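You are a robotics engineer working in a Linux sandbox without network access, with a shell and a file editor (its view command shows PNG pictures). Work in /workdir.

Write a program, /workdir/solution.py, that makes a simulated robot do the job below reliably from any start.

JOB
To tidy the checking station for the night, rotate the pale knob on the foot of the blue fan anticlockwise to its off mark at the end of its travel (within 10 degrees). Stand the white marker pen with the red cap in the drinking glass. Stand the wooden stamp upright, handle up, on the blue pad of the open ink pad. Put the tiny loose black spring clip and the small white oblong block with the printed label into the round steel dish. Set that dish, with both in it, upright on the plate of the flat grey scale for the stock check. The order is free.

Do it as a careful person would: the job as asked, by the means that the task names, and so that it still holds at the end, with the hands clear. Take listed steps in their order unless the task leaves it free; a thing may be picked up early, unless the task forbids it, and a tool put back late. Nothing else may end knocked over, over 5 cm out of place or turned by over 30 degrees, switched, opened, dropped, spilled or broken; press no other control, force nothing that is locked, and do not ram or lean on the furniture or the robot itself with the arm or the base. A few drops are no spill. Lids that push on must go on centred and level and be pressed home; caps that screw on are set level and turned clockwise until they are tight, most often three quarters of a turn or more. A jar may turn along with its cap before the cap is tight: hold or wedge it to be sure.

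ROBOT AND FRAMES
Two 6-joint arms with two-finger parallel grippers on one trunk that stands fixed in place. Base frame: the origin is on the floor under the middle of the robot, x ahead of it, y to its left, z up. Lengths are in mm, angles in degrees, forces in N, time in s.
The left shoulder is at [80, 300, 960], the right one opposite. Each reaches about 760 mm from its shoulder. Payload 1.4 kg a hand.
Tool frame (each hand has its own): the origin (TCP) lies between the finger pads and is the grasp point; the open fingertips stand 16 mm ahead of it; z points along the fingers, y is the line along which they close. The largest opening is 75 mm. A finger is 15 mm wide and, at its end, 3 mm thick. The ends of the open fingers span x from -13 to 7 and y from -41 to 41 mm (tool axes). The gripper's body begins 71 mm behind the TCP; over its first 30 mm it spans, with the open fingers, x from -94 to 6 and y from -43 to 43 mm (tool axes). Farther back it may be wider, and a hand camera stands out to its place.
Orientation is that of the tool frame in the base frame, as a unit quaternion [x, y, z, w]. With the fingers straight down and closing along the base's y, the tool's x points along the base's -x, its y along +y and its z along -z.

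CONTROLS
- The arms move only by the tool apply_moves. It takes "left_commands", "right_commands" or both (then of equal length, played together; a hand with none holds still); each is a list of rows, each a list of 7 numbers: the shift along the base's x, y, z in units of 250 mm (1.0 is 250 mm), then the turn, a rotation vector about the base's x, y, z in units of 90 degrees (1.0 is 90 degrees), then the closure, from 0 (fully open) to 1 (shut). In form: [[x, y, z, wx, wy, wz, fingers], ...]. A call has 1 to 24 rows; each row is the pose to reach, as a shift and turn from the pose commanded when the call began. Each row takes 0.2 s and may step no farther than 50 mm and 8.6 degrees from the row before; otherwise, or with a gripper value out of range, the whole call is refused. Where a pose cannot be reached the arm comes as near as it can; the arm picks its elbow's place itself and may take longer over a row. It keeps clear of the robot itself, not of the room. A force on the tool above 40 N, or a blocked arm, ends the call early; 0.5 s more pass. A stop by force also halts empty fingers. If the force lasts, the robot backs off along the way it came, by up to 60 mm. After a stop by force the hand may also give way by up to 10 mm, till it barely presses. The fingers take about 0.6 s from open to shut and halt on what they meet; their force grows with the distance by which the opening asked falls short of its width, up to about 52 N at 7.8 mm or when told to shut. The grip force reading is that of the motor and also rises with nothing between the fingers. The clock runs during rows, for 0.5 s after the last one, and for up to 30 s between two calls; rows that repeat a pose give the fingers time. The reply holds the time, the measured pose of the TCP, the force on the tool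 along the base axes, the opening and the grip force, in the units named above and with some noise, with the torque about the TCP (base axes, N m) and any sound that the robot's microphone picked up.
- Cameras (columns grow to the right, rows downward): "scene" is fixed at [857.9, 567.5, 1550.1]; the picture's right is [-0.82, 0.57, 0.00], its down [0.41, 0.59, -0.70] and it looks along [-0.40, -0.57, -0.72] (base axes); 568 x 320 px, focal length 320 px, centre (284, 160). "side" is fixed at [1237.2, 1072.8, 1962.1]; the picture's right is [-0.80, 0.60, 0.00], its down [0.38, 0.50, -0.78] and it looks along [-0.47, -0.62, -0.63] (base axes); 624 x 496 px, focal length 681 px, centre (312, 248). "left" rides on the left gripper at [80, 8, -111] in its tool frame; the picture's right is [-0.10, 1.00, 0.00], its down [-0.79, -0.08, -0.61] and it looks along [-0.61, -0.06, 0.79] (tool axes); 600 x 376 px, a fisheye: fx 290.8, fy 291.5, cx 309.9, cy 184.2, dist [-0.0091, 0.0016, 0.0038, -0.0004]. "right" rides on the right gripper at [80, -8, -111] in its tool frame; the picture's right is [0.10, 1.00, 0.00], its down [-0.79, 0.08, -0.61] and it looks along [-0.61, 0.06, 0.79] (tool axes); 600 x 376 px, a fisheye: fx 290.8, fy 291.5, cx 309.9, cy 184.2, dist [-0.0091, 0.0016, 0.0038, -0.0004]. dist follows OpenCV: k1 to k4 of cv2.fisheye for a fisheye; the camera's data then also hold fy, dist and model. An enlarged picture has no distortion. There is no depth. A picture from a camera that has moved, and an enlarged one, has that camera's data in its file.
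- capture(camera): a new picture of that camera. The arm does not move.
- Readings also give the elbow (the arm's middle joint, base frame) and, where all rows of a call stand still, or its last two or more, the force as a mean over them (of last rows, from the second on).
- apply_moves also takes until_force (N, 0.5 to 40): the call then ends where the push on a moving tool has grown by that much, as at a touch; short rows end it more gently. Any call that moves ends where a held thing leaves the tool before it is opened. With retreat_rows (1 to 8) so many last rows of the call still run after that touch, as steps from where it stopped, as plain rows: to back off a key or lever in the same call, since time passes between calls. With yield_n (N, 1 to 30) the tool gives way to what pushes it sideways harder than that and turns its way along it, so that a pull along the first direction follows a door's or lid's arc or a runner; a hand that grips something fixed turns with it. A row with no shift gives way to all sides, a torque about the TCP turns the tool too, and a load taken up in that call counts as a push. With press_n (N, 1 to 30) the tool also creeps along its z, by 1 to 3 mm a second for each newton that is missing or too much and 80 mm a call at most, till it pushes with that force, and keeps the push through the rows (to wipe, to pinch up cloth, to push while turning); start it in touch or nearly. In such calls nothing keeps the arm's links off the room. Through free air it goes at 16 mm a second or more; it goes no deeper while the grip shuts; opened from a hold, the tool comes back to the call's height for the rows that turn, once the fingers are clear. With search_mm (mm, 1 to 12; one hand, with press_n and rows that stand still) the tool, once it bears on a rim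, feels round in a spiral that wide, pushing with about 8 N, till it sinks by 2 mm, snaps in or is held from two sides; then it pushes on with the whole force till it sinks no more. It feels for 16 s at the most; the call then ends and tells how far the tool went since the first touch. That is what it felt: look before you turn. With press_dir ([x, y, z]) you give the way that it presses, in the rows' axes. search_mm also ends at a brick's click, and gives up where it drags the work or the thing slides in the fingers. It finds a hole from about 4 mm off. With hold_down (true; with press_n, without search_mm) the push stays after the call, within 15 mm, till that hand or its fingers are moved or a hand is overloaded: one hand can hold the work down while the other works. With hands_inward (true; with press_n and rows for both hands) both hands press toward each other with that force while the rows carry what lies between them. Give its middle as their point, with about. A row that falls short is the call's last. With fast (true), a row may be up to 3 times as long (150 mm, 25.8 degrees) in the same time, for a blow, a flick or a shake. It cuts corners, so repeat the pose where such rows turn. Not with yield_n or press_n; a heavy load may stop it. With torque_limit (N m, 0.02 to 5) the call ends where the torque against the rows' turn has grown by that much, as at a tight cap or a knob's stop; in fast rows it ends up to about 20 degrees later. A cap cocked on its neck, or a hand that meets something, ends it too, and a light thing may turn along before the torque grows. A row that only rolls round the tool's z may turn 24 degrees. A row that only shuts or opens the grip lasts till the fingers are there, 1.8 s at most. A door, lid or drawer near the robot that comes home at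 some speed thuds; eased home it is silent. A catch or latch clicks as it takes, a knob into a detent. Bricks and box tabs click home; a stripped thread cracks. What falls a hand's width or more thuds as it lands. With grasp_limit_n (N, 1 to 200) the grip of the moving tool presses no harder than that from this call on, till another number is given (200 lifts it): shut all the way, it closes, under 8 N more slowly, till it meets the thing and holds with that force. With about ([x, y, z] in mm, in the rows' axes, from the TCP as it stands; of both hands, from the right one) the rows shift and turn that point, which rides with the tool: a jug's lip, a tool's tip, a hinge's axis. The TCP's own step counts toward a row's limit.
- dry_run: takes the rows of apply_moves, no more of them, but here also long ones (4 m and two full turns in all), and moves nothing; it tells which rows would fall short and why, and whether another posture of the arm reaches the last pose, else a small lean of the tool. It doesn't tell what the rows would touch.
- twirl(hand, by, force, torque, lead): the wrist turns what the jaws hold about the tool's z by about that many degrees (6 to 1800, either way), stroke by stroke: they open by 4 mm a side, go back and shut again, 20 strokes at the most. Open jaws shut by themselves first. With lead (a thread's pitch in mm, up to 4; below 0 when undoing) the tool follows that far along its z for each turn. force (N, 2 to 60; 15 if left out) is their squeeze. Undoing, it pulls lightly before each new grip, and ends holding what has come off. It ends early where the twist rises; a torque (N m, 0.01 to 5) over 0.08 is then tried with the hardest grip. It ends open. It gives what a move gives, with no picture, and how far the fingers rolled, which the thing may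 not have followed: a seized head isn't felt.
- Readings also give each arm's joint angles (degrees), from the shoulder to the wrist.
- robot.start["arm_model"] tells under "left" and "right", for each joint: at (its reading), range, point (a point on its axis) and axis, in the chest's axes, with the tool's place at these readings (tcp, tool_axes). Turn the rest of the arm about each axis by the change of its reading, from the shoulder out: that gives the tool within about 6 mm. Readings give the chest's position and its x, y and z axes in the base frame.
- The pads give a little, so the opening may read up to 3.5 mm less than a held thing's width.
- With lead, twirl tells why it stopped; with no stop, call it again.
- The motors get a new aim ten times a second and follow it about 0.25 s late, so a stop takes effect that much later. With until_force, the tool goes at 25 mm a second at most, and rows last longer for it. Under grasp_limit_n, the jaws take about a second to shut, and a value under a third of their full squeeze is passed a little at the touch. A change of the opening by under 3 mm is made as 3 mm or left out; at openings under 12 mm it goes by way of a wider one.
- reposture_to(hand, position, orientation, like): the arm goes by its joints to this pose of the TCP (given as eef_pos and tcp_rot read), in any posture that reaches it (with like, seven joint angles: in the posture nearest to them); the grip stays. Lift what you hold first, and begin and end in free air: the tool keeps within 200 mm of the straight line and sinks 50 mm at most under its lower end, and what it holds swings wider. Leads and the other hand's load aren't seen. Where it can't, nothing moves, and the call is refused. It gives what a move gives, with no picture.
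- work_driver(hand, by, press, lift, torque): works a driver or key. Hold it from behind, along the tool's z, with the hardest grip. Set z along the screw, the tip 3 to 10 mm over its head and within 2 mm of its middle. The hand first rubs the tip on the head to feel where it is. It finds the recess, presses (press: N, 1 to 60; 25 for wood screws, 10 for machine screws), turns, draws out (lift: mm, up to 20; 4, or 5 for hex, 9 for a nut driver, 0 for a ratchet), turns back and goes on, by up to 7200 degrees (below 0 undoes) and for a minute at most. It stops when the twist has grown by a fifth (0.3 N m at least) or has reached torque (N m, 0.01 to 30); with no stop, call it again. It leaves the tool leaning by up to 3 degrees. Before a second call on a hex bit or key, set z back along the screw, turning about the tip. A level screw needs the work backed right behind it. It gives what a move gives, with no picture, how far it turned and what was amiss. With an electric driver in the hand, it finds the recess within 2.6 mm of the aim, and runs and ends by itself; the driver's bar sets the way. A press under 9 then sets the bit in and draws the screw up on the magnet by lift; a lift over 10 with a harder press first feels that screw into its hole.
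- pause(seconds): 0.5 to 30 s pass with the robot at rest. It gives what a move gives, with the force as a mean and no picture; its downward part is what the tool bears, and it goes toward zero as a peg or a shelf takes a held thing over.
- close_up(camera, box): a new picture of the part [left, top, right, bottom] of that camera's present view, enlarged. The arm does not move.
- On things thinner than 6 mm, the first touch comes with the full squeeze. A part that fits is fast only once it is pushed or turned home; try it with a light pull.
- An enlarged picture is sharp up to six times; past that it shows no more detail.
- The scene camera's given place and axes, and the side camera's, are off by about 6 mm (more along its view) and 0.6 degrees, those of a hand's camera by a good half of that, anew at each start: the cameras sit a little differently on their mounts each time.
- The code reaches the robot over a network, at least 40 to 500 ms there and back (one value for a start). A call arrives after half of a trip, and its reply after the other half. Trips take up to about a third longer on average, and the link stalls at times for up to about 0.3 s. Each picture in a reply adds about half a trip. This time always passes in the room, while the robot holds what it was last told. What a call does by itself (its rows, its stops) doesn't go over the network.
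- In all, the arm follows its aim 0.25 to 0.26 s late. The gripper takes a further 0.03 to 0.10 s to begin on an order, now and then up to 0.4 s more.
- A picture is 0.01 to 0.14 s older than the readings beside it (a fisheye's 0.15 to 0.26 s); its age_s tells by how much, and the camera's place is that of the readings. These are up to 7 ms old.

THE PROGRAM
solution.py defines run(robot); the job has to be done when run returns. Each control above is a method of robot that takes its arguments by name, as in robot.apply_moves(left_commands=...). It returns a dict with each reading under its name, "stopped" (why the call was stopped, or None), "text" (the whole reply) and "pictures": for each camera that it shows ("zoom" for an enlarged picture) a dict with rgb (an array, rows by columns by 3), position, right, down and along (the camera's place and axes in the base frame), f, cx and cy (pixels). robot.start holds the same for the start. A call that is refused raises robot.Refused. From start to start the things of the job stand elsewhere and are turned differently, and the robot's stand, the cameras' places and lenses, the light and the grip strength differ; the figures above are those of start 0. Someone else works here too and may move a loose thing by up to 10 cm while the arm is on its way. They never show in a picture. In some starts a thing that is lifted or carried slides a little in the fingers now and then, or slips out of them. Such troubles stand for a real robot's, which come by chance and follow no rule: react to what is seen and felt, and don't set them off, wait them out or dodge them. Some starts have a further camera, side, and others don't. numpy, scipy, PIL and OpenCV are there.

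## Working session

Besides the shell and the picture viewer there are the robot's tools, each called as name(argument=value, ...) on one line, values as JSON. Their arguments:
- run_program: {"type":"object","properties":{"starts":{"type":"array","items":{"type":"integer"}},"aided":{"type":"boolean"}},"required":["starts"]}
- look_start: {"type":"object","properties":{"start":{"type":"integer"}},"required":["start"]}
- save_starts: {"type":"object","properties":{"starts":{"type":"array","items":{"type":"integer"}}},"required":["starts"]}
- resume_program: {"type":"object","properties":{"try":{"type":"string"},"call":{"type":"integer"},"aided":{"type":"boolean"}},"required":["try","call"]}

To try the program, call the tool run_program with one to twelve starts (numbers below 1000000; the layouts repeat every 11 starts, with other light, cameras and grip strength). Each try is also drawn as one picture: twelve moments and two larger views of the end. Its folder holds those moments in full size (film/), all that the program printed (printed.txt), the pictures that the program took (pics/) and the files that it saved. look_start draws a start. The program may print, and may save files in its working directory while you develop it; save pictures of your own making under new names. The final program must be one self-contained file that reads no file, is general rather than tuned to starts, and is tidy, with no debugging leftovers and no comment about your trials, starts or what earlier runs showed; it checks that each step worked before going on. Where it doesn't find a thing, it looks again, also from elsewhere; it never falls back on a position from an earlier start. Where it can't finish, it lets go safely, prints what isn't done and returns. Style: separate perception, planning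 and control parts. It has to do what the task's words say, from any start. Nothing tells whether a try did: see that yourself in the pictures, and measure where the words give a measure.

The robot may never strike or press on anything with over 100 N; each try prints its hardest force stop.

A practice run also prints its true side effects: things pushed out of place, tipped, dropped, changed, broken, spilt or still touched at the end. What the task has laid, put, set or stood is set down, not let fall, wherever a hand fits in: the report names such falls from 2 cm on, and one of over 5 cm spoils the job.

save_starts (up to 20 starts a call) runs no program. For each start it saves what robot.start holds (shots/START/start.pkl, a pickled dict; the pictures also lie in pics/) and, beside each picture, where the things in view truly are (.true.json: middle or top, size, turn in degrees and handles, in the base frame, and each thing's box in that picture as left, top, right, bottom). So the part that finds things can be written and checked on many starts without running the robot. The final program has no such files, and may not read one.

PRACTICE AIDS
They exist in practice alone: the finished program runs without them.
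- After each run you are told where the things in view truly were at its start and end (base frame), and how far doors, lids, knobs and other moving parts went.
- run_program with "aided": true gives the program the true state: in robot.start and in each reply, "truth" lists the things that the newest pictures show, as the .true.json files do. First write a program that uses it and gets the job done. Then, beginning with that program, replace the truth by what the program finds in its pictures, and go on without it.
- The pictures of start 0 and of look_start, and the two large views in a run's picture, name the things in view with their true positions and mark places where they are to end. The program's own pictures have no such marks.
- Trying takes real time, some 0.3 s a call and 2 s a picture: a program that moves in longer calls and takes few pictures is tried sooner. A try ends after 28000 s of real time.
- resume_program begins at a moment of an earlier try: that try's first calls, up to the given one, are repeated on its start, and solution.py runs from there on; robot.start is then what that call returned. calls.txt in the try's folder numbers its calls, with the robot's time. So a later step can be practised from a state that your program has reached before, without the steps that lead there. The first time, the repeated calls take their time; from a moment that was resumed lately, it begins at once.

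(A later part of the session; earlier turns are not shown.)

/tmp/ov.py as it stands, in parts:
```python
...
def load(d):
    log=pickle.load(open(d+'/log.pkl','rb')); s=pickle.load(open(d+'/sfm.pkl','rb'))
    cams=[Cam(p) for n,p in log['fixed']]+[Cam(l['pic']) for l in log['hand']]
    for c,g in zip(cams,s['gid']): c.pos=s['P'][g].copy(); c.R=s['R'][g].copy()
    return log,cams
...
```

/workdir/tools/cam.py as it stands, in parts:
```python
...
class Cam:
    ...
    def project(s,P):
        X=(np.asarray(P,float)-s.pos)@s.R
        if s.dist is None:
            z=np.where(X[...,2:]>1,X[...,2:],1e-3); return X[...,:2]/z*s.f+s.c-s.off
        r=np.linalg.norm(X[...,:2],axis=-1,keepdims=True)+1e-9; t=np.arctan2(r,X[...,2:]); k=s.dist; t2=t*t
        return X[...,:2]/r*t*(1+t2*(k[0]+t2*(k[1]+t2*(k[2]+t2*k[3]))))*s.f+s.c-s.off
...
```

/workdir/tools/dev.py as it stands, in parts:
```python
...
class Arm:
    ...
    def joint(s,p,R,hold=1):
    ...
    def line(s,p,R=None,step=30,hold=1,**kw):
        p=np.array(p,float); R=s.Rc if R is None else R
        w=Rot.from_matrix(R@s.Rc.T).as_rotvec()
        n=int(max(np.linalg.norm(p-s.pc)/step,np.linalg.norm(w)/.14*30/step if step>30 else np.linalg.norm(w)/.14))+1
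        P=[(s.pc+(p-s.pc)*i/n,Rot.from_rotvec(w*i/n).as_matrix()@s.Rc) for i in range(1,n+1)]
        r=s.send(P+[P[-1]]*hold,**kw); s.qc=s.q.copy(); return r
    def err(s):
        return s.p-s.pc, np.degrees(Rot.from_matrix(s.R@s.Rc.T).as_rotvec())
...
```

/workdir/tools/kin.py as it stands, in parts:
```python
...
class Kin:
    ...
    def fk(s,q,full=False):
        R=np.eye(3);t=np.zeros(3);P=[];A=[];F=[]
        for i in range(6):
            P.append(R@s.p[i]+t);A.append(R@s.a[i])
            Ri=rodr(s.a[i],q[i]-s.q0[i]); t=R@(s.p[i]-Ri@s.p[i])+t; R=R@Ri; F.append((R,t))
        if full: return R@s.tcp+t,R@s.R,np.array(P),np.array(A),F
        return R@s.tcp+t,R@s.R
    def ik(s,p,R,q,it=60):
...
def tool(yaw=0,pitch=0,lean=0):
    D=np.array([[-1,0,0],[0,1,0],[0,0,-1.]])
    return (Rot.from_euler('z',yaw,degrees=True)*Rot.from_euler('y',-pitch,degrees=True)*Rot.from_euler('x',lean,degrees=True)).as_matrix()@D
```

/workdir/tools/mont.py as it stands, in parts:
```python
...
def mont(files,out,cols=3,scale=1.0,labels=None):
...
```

View /workdir/v/a.png

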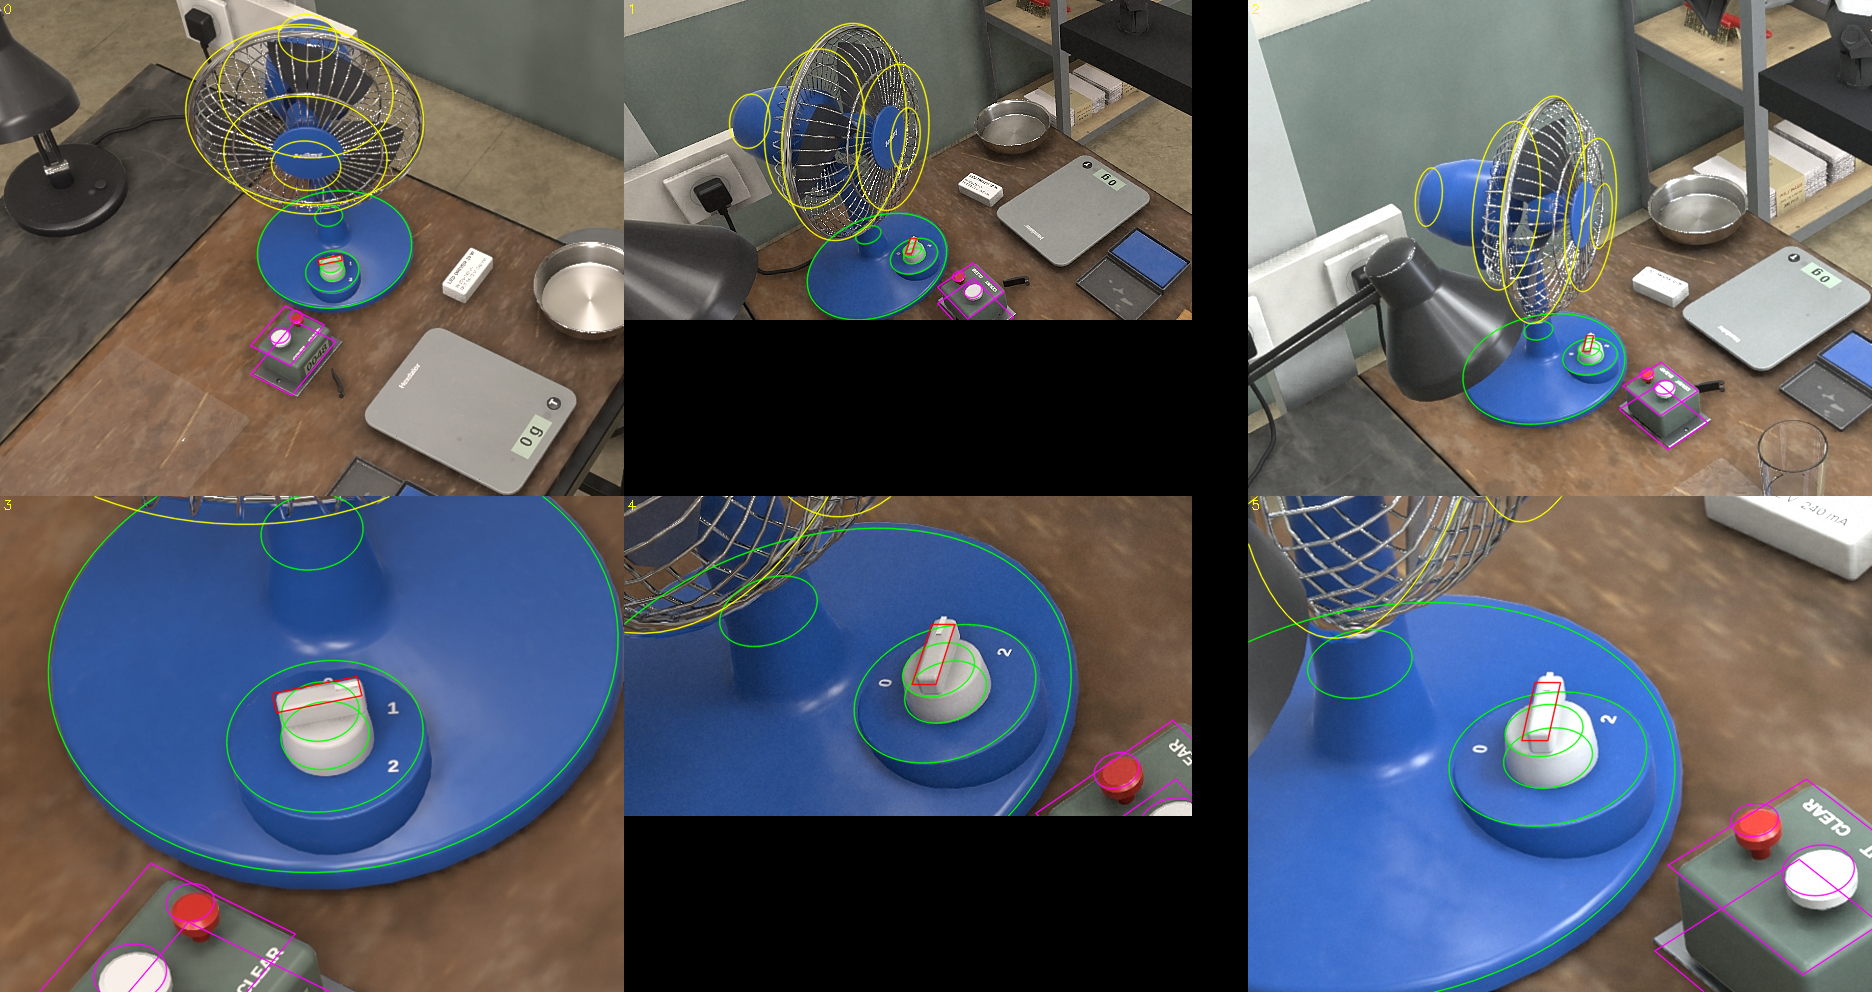

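```bash
cd /workdir; cat > solution.py <<'E'
import sys; sys.path.insert(0,'/workdir/tools')
from dev import *; from cam import Cam
def run(robot):
    s=robot.start; out=open('out.txt','w')
    def P(*a): print(*a,file=out,flush=True)
    L=Arm(robot,'left'); Rr=Arm(robot,'right')
    T={t['name']+(' top' if 'top' in t else ''):t for t in s['truth']}
    log={}
    def hz(a,p,w,name):
        c=Cam(robot.capture(camera=a.h)['pictures'][a.h]); u,v=c.project(p); hw=w*290/np.linalg.norm(p-c.pos)
        log[name]=dict(full=c,p=a.p,R=a.R,w=a.w,zoom=robot.close_up(camera=a.h,box=[int(max(0,u-hw)),int(max(0,v-hw)),int(min(600,u+hw)),int(min(376,v+hw))])['pictures']['zoom'])
    Rr.joint([420,-60,830],tool(30,0))
    for g in (0,.7,1):
        Rr.g=g; Rr.line(Rr.pc,hold=4); hz(Rr,Rr.p,50 if g==0 else 25,'f%.1f'%g)
    Rr.g=0
    Rr.joint([400,-225,900],tool(0,0)); hz(Rr,np.array([439,-225,790.]),100,'dish')
    Rr.joint([520,-190,870],tool(10,10)); hz(Rr,np.array([600,-180,780.]),70,'block')
    Rr.joint([350,-225,840],tool(0,45)); hz(Rr,np.array([439,-225,790.]),100,'dish2')
    Rr.joint([300,-350,950],tool(0,20))
    L.joint([560,110,880],tool(-23,25)); hz(L,np.array([652,50,767.]),45,'clip')
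    L.joint([480,400,890],tool(15,20)); hz(L,np.array([568,406,800.]),70,'stamp'); hz(L,np.array([580,290,800.]),90,'glass')
    L.joint([380,320,860],tool(0,0)); hz(L,np.array([411,337,769.]),90,'pen')
    # settling
    L.joint([450,200,900],tool(-10,10)); tgt=np.array([450,200,850.]); Rt=tool(-10,10)
    L.line(tgt); P('arrive',L.p-tgt,*L.err())
    for i in range(5):
        t0=time.time(); L.line(L.pc+(tgt-L.p),Rt@L.R.T@L.Rc); P('corr',L.p-tgt,np.degrees(Rot.from_matrix(L.R@Rt.T).as_rotvec()),*L.err(),L.f,time.time()-t0)
    for i in range(6):
        L.line(L.pc+[0,0,-5],hold=0); P('down',L.p,*L.err(),L.f)
    L.line([450,180,800]); 
    for i in range(9):
        r=L.line(L.pc+[0,0,-4],hold=1); P('touch',L.p,*L.err(),L.f,r['stopped'])
    L.line([450,180,820]); P('up',L.p,*L.err(),L.f)
    r=L.line([450,180,760],step=5,until_force=8); P(r['text']); 
    r=robot.apply_moves(left_commands=[[0,0,0,0,0,0,0]]*3); P(r['left_eef_pos'],r['left_contact_force'])
    r=robot.apply_moves(left_commands=[[0,0,0.08,0,0,0,0]]*3); P(r['left_eef_pos'],r['left_contact_force'])
    pickle.dump(log,open('log.pkl','wb'))
E
```

```text
(no output)
```

run_program(starts=[0], aided=true)

```text
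start 0: the program ran to its end; ended at 57 s after 58 calls; force stops 0; side effects: none; picture: runs/005_start0/film.png
truly, at the start (base frame, mm): desk fan speed dial middle [743.0, -77.0, 807.0], turned to 80.0 degrees (shut 0.0, open 120.0); marker pen middle [411.0, 337.0, 769.0], turned -64.0 degrees; tumbler middle [580.0, 290.0, 806.0], turned -95.0 degrees; rubber stamp middle [568.0, 406.0, 799.0], turned -4.0 degrees; ink pad top [464.0, 180.0, 774.0], turned -90.0 degrees; spare clip middle [652.0, 50.0, 767.0], turned -90.0 degrees; steel parts dish middle [439.0, -225.0, 781.0], turned -134.0 degrees; LED driver middle [600.0, -180.0, 771.0], turned -90.0 degrees; check scale pan top [503.0, 0.0, 778.0], turned -90.0 degrees; ink pad middle [500.0, 180.0, 768.0], turned -90.0 degrees; check scale tare button middle [399.0, -55.0, 779.0], slid to -0.0 (shut 0.0, open 2.0); check scale middle [485.0, 0.0, 769.0], turned -90.0 degrees; spring clip middle [683.0, 523.0, 783.0], turned to -0.0 degrees (shut 0.0, open 145.0); count key middle [726.0, 55.0, 818.0], slid to -0.0 (shut 0.0, open 7.0); downlight housing middle [665.0, 600.0, 780.0], turned -77.0 degrees; desk fan middle [783.0, -134.0, 959.0], turned -145.0 degrees
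truly, at the end (base frame, mm): desk fan speed dial middle [743.0, -77.0, 807.0], turned to 80.0 degrees (shut 0.0, open 120.0); marker pen middle [411.0, 337.0, 769.0], turned -64.0 degrees; tumbler middle [580.0, 290.0, 806.0], turned -95.0 degrees; rubber stamp middle [568.0, 406.0, 799.0], turned -4.0 degrees; ink pad top [464.0, 180.0, 774.0], turned -90.0 degrees; spare clip middle [652.0, 50.0, 767.0], turned -90.0 degrees; steel parts dish middle [439.0, -225.0, 781.0], turned -134.0 degrees; LED driver middle [600.0, -180.0, 771.0], turned -90.0 degrees; check scale pan top [503.0, 0.0, 778.0], turned -90.0 degrees; ink pad middle [500.0, 180.0, 768.0], turned -90.0 degrees; check scale middle [485.0, 0.0, 769.0], turned -90.0 degrees; check scale tare button middle [399.0, -55.0, 779.0], slid to -0.0 (shut 0.0, open 2.0); count key middle [726.0, 55.0, 818.0], slid to -0.0 (shut 0.0, open 7.0); clear key middle [726.0, 21.0, 818.0], slid to -0.0 (shut 0.0, open 7.0); polybag middle [830.0, 274.0, 760.0]; spring clip middle [683.0, 523.0, 783.0], turned to -0.0 degrees (shut 0.0, open 145.0)
truly, parts that move: desk fan speed dial turns from 0 (shut) to 120 (open) degrees: 80 at the start, 80 to 80 on the way, 80 at the end; check scale tare button slides from 0 (shut) to 2 (open) mm: -0 at the start, -0 to -0 on the way, -0 at the end; spring clip turns from 0 (shut) to 145 (open) degrees: -0 at the start, -0 to -0 on the way, -0 at the end; count key slides from 0 (shut) to 7 (open) mm: -0 at the start, -0 to -0 on the way, -0 at the end; clear key slides from 0 (shut) to 7 (open) mm: -0 at the start, -0 to -0 on the way, -0 at the end; desk fan vanes turns from 0 (shut) to 180 (open) degrees: 45572.7 at the start, 45572.7 to 70496.5 on the way, 70496.5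 at the end; spring clip turns from 0 (shut) to 145 (open) degrees: -0 at the start, -0 to -0 on the way, -0 at the end; spring clip turns from 0 (shut) to 145 (open) degrees: -0 at the start, -0 to -0 on the way, -0 at the end
STOP stopped in row 12 (left hand): the force on the tool changed by as much as was asked; the commanded pose now lies on the row's line, as far along as the tool got
```

```bash
cd /workdir; cat runs/005_start0/out.txt | grep -v '^right\|^chest'; cat > /tmp/t.py <<'E'
import sys; sys.path.insert(0,'tools')
from dev import *; from mont import mont; from cam import *
log=pickle.load(open('runs/005_start0/log.pkl','rb'))
ims=[];lab=[]
for n,l in log.items():
    if n=='f0.7': continue
    c=Cam(l['zoom']); im=c.rgb[...,::-1].copy()
    if n[0]=='f':
        for s in(-1,1):
            for x,z in((7,16),(0,16),(-8,16),(0,0),(7,0)): cv2.circle(im,tuple(int(v) for v in c.project(l['p']+l['R']@[x,s*l['w']/2,z])),2,(0,0,255) if z else (0,255,0),-1)
    ims.append(im);lab.append(n)
mont(ims,'v/a.png',3,1,lab)
E
python3 /tmp/t.py
```

```text
arrive [ 2.8 -0.9  6.5] [ 2.8 -0.9  6.5] [-0.4 -0.6 -0.2]
corr [-0.4  0.6 -1.2] [-0.2 -0.1 -0.2] [ 2.4 -0.3  5.3] [-0.6 -0.7 -0.3] [-0.6  0.4  1.1] 1.8017232418060303
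corr [-2.5  1.2 -3.2] [0.1 0.7 0.2] [-0.1  0.9  2.1] [-0.5 -0.  -0.1] [-4.6  1.9 -0.2] 1.6226205825805664
corr [ 0.5  0.1 -0.4] [0.4 0.1 0.1] [0.4 1.  1.7] [-0.1  0.   0. ] [5.6 0.3 0.4] 1.6629271507263184
corr [ 0.7  0.1 -0.6] [0.3 0.1 0.1] [1.1 1.1 1.1] [0.2 0.1 0.2] [1.2 0.2 0.5] 1.7408034801483154
corr [ 0.2 -0.7 -1.6] [-0.2  0.   0.2] [ 1.3  0.4 -0.5] [0.  0.1 0.4] [ 3.2 -1.5  0.1] 1.6359202861785889
down [449.5 199.6 845. ] [0.6 0.7 1.1] [ 0.  -0.   0.3] [ 1.4 -0.5  0.5]
down [449.7 199.3 842.1] [0.8 0.4 3.2] [ 0.  -0.2  0.3] [ 2.3 -0.3  2. ]
down [449.8 199.2 839.4] [0.9 0.3 5.5] [-0.2 -0.5  0.3] [-3.2  1.3  1.2]
down [450.5 198.5 834.2] [ 1.6 -0.4  5.3] [-0.2 -0.6  0.2] [2.6 0.1 1.8]
down [450.3 199.4 828.6] [1.4 0.5 4.7] [-0.2 -0.5  0.3] [ 1.1 -0.7  0.5]
down [451.3 198.8 824.3] [ 2.4 -0.1  5.4] [-0.3 -0.7  0.3] [-0.9 -0.2  2. ]
touch [451.4 180.6 801.9] [1.4 0.6 5.9] [-0.5 -0.5  0.2] [0.9 1.1 1.1] None
touch [452.3 180.2 797.9] [2.3 0.2 5.9] [-0.5 -0.5  0.2] [1.  1.3 2.1] None
touch [452.  180.1 793.7] [2.  0.1 5.7] [-0.4 -0.4  0.2] [0.2 0.5 1. ] None
touch [452.8 180.1 789.7] [2.8 0.1 5.7] [-0.4 -0.4  0.2] [ 0.2 -0.1  1.5] None
touch [452.7 180.  789.2] [2.7 0.  9.2] [-0.5 -0.5  0.2] [0.4 0.7 3.3] None
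touch [452.8 179.8 788.8] [ 2.8 -0.2 12.8] [-0.4 -0.7  0.2] [-0.5  1.9  6. ] None
touch [452.8 179.9 788.6] [ 2.8 -0.1 16.6] [-0.4 -0.7  0.2] [0.4 0.3 8.3] None
touch [452.8 179.8 788.4] [ 2.8 -0.2 20.4] [-0.1 -0.7  0.2] [-2.9  0.3  8.3] None
touch [452.4 179.8 788.4] [ 2.4 -0.2 24.4] [-0.  -0.7  0.2] [-2.   0.8 11.3] None
up [445.  182.7 813.7] [-5.   2.7 -6.3] [0.6 1.1 0.2] [-0.6  0.6 -2.7]
time_s: 54.5
left_eef_pos: [451.2, 180.8, 789.2]
left_tcp_rot: [0.087, 0.992, -0.007, 0.091]
left_contact_force: [1.7, 0.9, 0.7]
left_ft_torque: [0.03, 0.05, -0.02]
left_width: 74.9
left_grasp_force: 0.0
left_joint angles: [16.8, 40.4, 0.0, 93.8, 35.4, 91.3, 6.7]
left_elbow: [243.0, 244.9, 1161.0]
left joints allow a turn about the tool's z of: [130.0, -110.0]
stopped in row 12 (left hand): the force on the tool changed by as much as was asked; the commanded pose now lies on the row's line, as far along as the tool got
[450.9, 180.6, 789.2] [-0.3, 1.2, -0.3]
[445.4, 182.7, 800.0] [-0.3, 0.3, -3.1]
```

View /workdir/v/a.png

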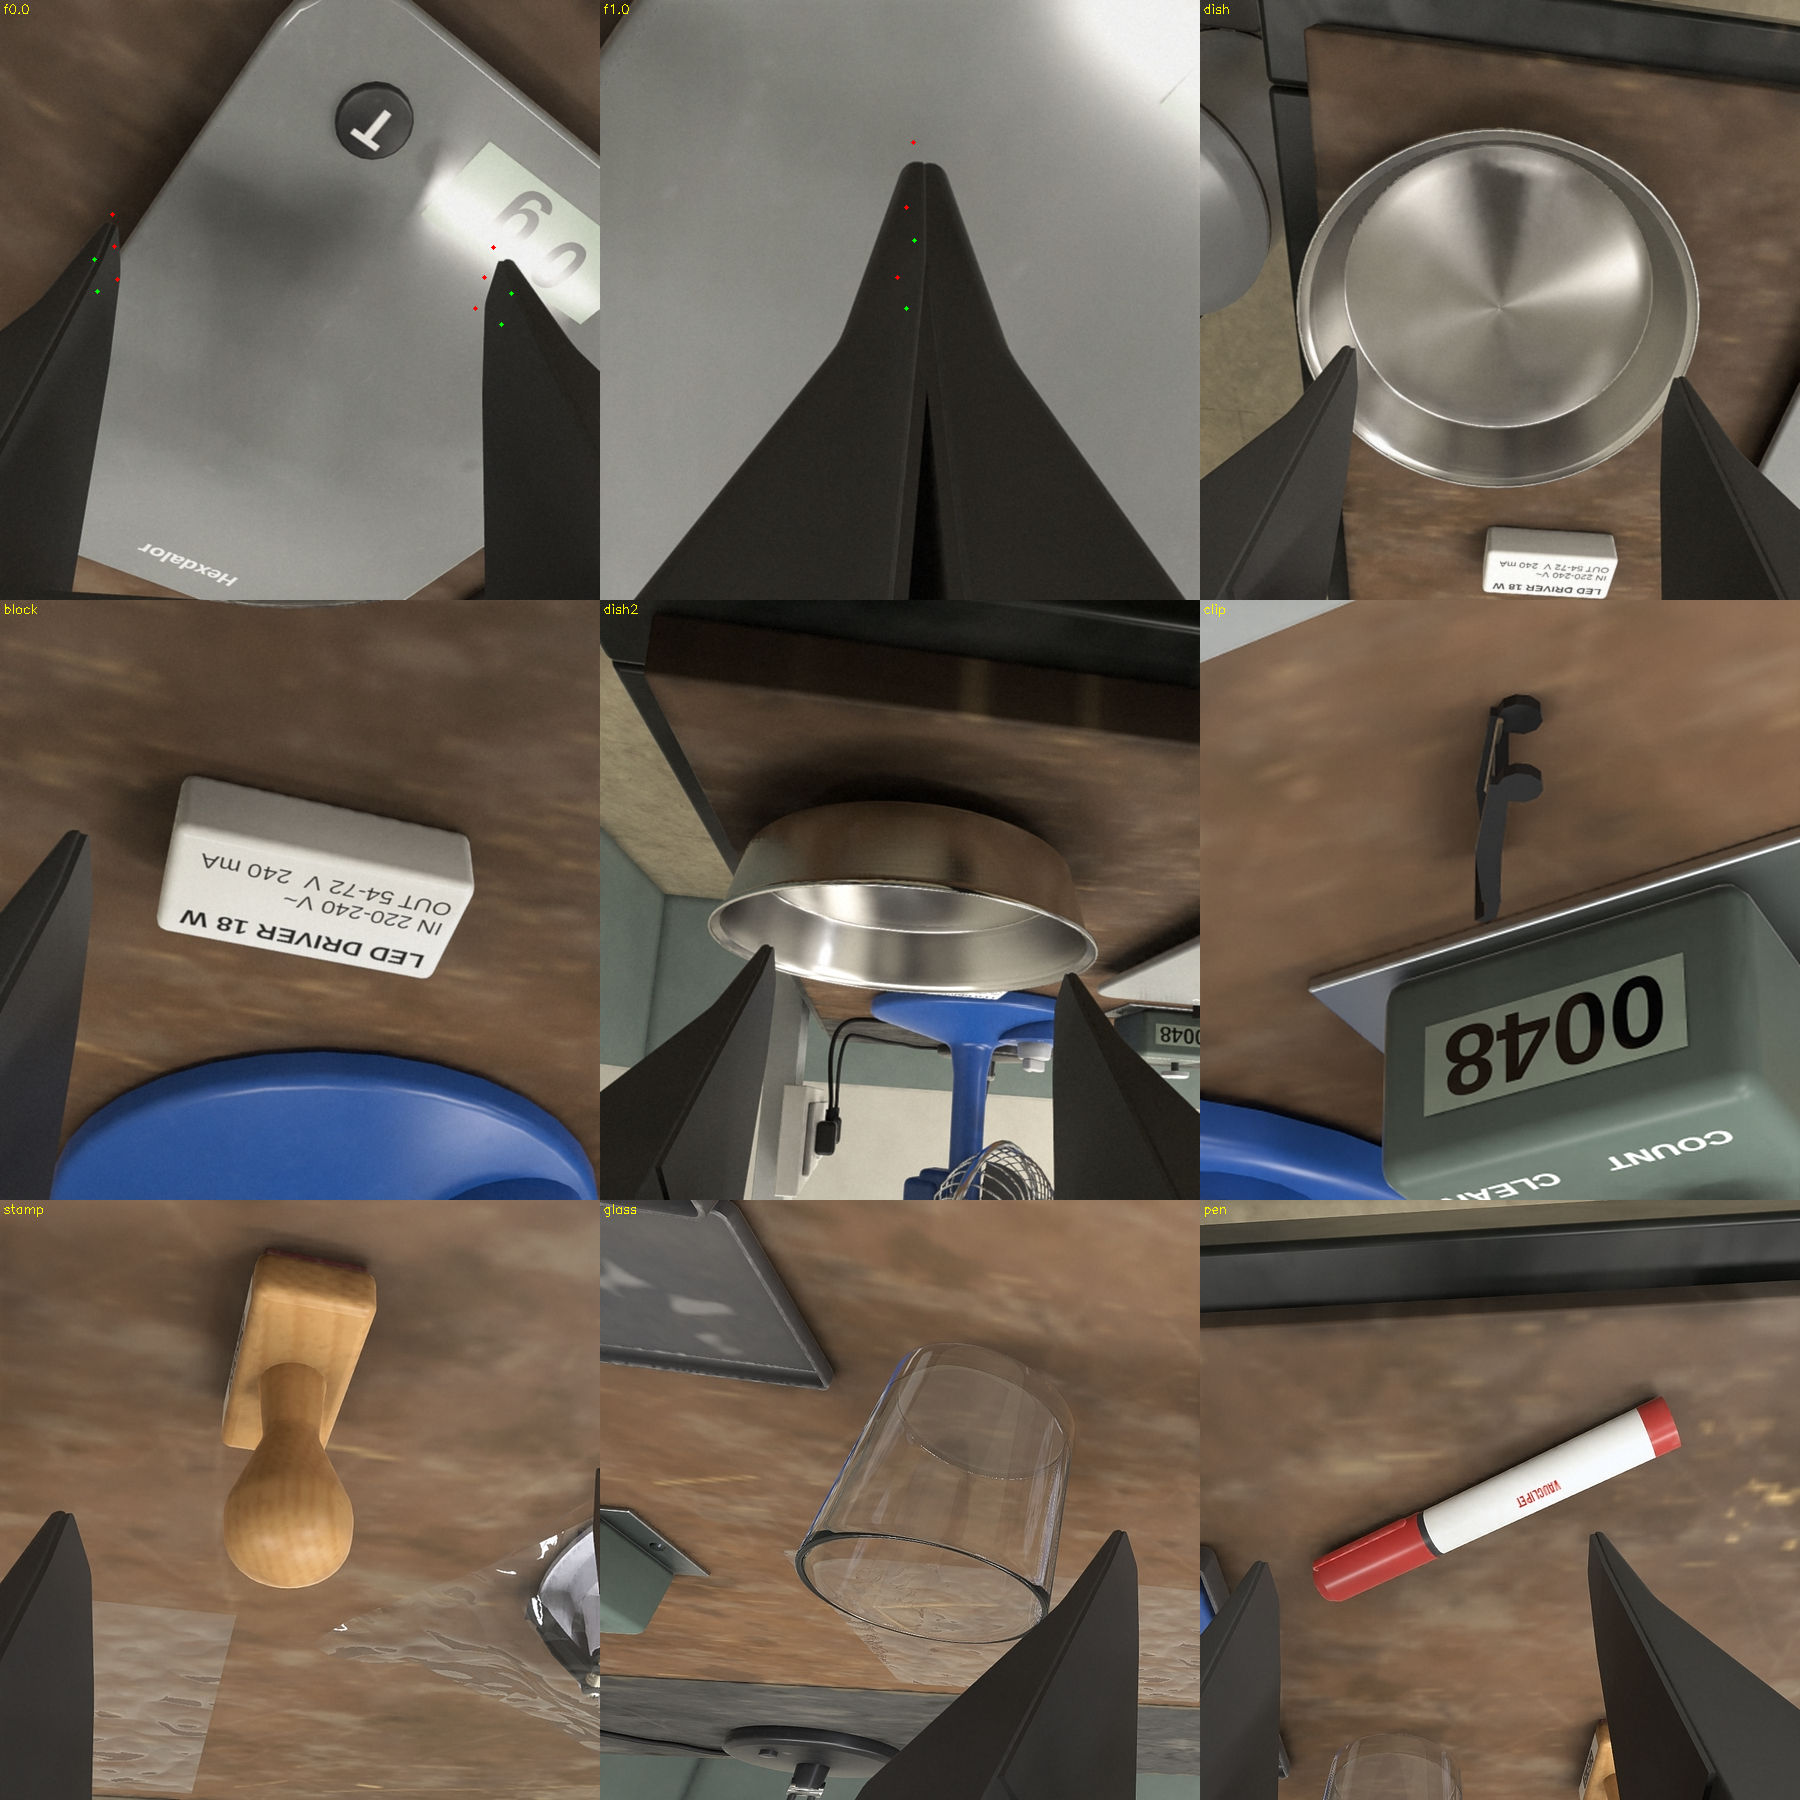

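```bash
cd /workdir; cat > /tmp/t.py <<'E'
import sys; sys.path.insert(0,'tools')
from dev import *
np.set_printoptions(precision=2,suppress=True,linewidth=200)
for d in ('runs/004_start0','runs/004_start11','runs/004_start1'):
  log=pickle.load(open(d+'/log.pkl','rb'))
  for h in ('left','right'):
    k=Kin(log['start']['arm_model'][h]); L=[l for l in log['hand'] if l['h']==h]
    qc=np.degrees([k.ik(l['pc'],l['Rc'],l['q'])[0] for l in L]); q=np.degrees([l['q'] for l in L])
    lag=(qc-q)[1:]; dq=np.diff(q,axis=0); out=[]
    for j in range(6):
        m=(np.abs(dq[:,j])>1)&(np.abs(lag[:,j])<2); A=np.c_[np.ones(m.sum()),np.sign(dq[m,j])]; c=np.linalg.lstsq(A,lag[m,j],rcond=None)[0]; out.append(np.r_[c,np.std(lag[m,j]-A@c)])
    print(d[-7:],h,*np.array(out).T)
    if d.endswith('t1') and h=='right':
        for a,b in zip(dq,lag): print(a.round(),b)
E
python3 /tmp/t.py
```

```text
_start0 left [ 0.1  -0.03  0.04 -0.09  0.12  0.07] [0.25 0.56 0.3  0.26 0.3  0.34] [0.17 0.3  0.68 0.41 0.27 0.21]
_start0 right [ 0.07  0.12 -0.28  0.08 -0.02  0.12] [0.12 0.64 0.57 0.29 0.38 0.26] [0.15 0.21 0.33 0.24 0.13 0.15]
start11 left [ 0.03 -0.14  0.07 -0.19  0.04  0.02] [0.19 0.5  0.27 0.15 0.24 0.24] [0.1  0.28 0.35 0.46 0.15 0.12]
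start11 right [-0.04  0.12 -0.18 -0.03 -0.11 -0.01] [0.14 0.62 0.64 0.38 0.41 0.29] [0.12 0.26 0.38 0.31 0.15 0.12]
_start1 left [-0.01 -0.13 -0.05 -0.02 -0.09  0.05] [0.07 0.68 0.41 0.18 0.24 0.39] [0.17 0.43 0.65 0.53 0.18 0.21]
_start1 right [ 0.    0.16 -0.07 -0.01  0.02 -0.01] [0.14 0.71 0.46 0.5  0.33 0.31] [0.16 0.36 0.41 0.45 0.1  0.17]
[-21. -26.  62. -52.  -0. -19.] [ 0.27 -0.47  0.21 -0.42 -0.05 -0.23]
[-23.  23. -58.  42.  -7.  41.] [-0.14  0.78 -0.62  0.49 -0.5   0.18]
[ 31.   9.   3.   9.   4. -13.] [ 0.19  0.46  0.29  0.07  0.3  -0.32]
[-28. -49.  49. -19.   2.  19.] [ 0.16 -0.28  0.3  -0.43  0.27  0.41]
[ 24.  49. -57.   9.   6. -43.] [ 0.12  1.15 -1.63  0.99  0.53 -0.18]
[ 14.  -4.   4.  13. -14.  25.] [ 0.22 -0.61  0.34 -0.13 -0.2   0.54]
[-46. -24.  27.  15.   5.  55.] [-0.22 -0.8   0.61  0.01  0.33  0.1 ]
[  33.    8.    3.  -18.    0. -115.] [ 0.14  0.52  0.37 -0.38 -0.05 -0.46]
[-36. -20.  22. -10.  -2. 116.] [-0.44 -0.64  0.65 -0.64 -0.3   0.14]
[  33.   33.  -43.  -14.   -7. -140.] [ 0.15  0.48  0.51 -0.91 -0.28 -0.32]
[ -6. -15.  26.  23.  10.  47.] [-0.37 -0.5   0.03  0.16  0.16  0.06]
[-16. -19.   5.  -3.   0. -34.] [-0.42  0.    0.56 -0.89 -0.2  -0.54]
[ 28.  55. -61.  35.  -1.  17.] [ 0.32  1.77 -2.72  1.58  0.    0.48]
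[ -8. -41.  53. -25.  -1. -31.] [-0.17 -0.36 -0.2  -0.01 -0.42 -0.41]
[-30.  13.  -3. -30. -10.  38.] [ 0.07  0.5  -0.28 -0.39 -0.16  0.53]
[ 29. -20.  14.  20.   8. -29.] [ 0.16 -0.53  0.49  0.09  0.47 -0.04]
[  2.  50. -65.  13.  11.  37.] [ 0.04  1.6  -2.17  1.44  0.25  0.26]
[-11. -26.  52. -39. -20.  79.] [-0.   -0.85  0.83 -0.99 -0.35  0.57]
[  5.  30. -61.  58.  12.  46.] [ 0.2   0.86 -0.96  5.53  0.46  0.29]
[  4. -36.  46. -23.   1. -77.] [-0.01 -0.58  0.26 -0.3  -0.25 -0.25]
[-22.  -1.   7. -15. -11. -21.] [-0.13 -0.16  0.07 -0.15 -0.32 -0.18]
[ 13. -36.  51. -27.  37. -33.] [ 0.18 -0.21  0.74 -0.99  0.37 -0.56]
[-16.  46. -72.  64. -26.   8.] [-0.17  0.56 -0.23  0.17 -0.3   0.11]
[22. -4.  2. -7.  1. 91.] [ 0.03 -1.02  0.51 -0.5   0.26  0.21]
[-14. -19.  31. -23.  -1. -50.] [-0.3  -0.76  0.55 -0.23 -0.25 -0.4 ]
```

```bash
cd /workdir; cat > /tmp/t.py <<'E'
import sys; sys.path.insert(0,'/workdir/tools')
from dev import *
from scipy.optimize import least_squares
np.set_printoptions(precision=2,suppress=True,linewidth=200)
def grav(k,q):
    x,R,P,A,F=k.fk(q,True)
    pts=[((P[1]+P[2])/2,1.4,1),((P[2]+P[3])/2,1.0,2),((P[3]+P[4])/2,.45,3),(P[5],.4,4),(x+R@[-35,0,-90],.7,5)]
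    return np.array([sum(np.cross(c-P[j],[0,0,-9.81*m])@A[j] for c,m,l in pts if l>=j) for j in range(6)])/1000
for d in ('runs/004_start0','runs/004_start11','runs/004_start1'):
  s=pickle.load(open(d+'/sfm.pkl','rb')); log=pickle.load(open(d+'/log.pkl','rb'))
  for h in ('left',):
    k=Kin(log['start']['arm_model'][h]); H=log['hand']
    D=[(l,s['P'][g+2],s['R'][g+2],s['P0'][g+2],s['R0'][g+2],grav(k,l['q']),np.sign(l['q']-H[g-1]['q'])) for g,l in enumerate(H) if l['h']==h and s['cnt'][g+2]>300 and g>0]
    for name,use in (('grav',[0,1,2,3]),('+tanh',[0,1,2,3,5]),('+dir',[0,1,2,3,4]),('all',[0,1,2,3,4,5])):
      def res(x,raw=False):
        x=x.reshape(6,6)*np.isin(np.arange(6),use)[:,None]; out=[]
        for l,P,R,P0,R0,g,e in D:
            a,Ra=k.fk(l['q']); b,Rb=k.fk(l['q']+np.radians(x[0]+x[3]*g+x[4]*e+x[5]*np.tanh(g/.08)))
            dR=Rb@Ra.T; Pm=b+dR@(P0-a)+dR@R0@x[1,:3]; Rm=dR@R0@Rot.from_rotvec(np.radians(x[1,3:])).as_matrix()
            W=Rot.from_rotvec(np.radians(x[2,3:])).as_matrix(); o=np.array([500,0,760]); Pm=o+W@(Pm-o)+x[2,:3]; Rm=W@Rm
            out.append(np.r_[P-Pm,np.degrees(Rot.from_matrix(R@Rm.T).as_rotvec())])
        out=np.array(out)
        if raw: return out
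        return np.r_[(out/[.5,.5,.5,.1,.1,.1]).ravel(),(x/np.array([[2]*6,[3,3,3,.4,.4,.4],[8,8,2,.1,.1,.7],[1]*6,[1]*6,[.3]*6])).ravel()]
      r=least_squares(res,np.zeros(36),loss='soft_l1'); o=res(r.x,True)
      print(d[-7:],h,len(D),name,'rms',np.sqrt((o**2).mean(0)),'med',np.median(np.abs(o),0))
      if name in('all',): print(r.x.reshape(6,6)[[0,3,4,5]])
print(np.array([x[5] for x in D])[:5])
E
python3 /tmp/t.py
```

```text
_start0 left 23 grav rms [0.76 0.98 1.16 0.2  0.34 0.17] med [0.47 0.58 0.45 0.05 0.04 0.14]
_start0 left 23 +tanh rms [0.76 0.98 1.16 0.2  0.35 0.16] med [0.47 0.6  0.44 0.06 0.04 0.15]
_start0 left 23 +dir rms [0.58 0.63 1.15 0.18 0.33 0.05] med [0.38 0.37 0.23 0.07 0.05 0.04]
_start0 left 23 all rms [0.58 0.64 1.14 0.17 0.33 0.05] med [0.39 0.36 0.23 0.08 0.04 0.04]
[[-0.53  0.69 -1.75 -3.41 -1.62  0.79]
 [ 0.    0.    0.24  0.04  0.23  0.09]
 [-0.16 -0.01 -0.03 -0.02 -0.08 -0.04]
 [ 0.    0.01 -0.03  0.03 -0.01  0.1 ]]
start11 left 23 grav rms [0.78 0.9  1.65 0.29 0.5  0.16] med [0.54 0.62 0.53 0.06 0.04 0.16]
start11 left 23 +tanh rms [0.78 0.9  1.65 0.29 0.5  0.15] med [0.52 0.63 0.61 0.07 0.04 0.14]
start11 left 23 +dir rms [0.62 0.58 1.65 0.27 0.48 0.06] med [0.39 0.31 0.33 0.08 0.04 0.04]
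start11 left 23 all rms [0.63 0.59 1.65 0.27 0.48 0.06] med [0.42 0.3  0.34 0.08 0.04 0.04]
[[-0.5   0.56 -1.59 -3.18 -1.59  0.81]
 [ 0.    0.01  0.2   0.12  0.01  0.12]
 [-0.15  0.01 -0.02 -0.03 -0.07 -0.04]
 [ 0.    0.01 -0.03 -0.05  0.02  0.15]]
_start1 left 23 grav rms [0.49 0.78 0.44 0.07 0.07 0.11] med [0.35 0.52 0.19 0.03 0.05 0.09]
_start1 left 23 +tanh rms [0.49 0.77 0.44 0.06 0.07 0.1 ] med [0.36 0.52 0.18 0.03 0.05 0.07]
_start1 left 23 +dir rms [0.4  0.57 0.39 0.05 0.06 0.08] med [0.27 0.37 0.23 0.03 0.04 0.06]
_start1 left 23 all rms [0.4  0.56 0.39 0.05 0.06 0.07] med [0.28 0.38 0.23 0.04 0.04 0.05]
[[-0.62  0.1   0.3   0.77 -0.96 -2.95]
 [ 0.    0.05  0.05  0.2   0.1   0.15]
 [-0.1  -0.04 -0.    0.01 -0.05 -0.02]
 [-0.    0.    0.01  0.04  0.07  0.21]]
[[ 0.   11.68  5.82  0.84  0.11  0.  ]
 [ 0.    9.57  5.13  0.07  0.01 -0.  ]
 [ 0.    7.16  5.66  0.59 -0.04  0.02]
 [ 0.   10.9   5.74  0.72 -0.13  0.02]
 [ 0.    3.74  5.78  0.76  0.03  0.02]]
```

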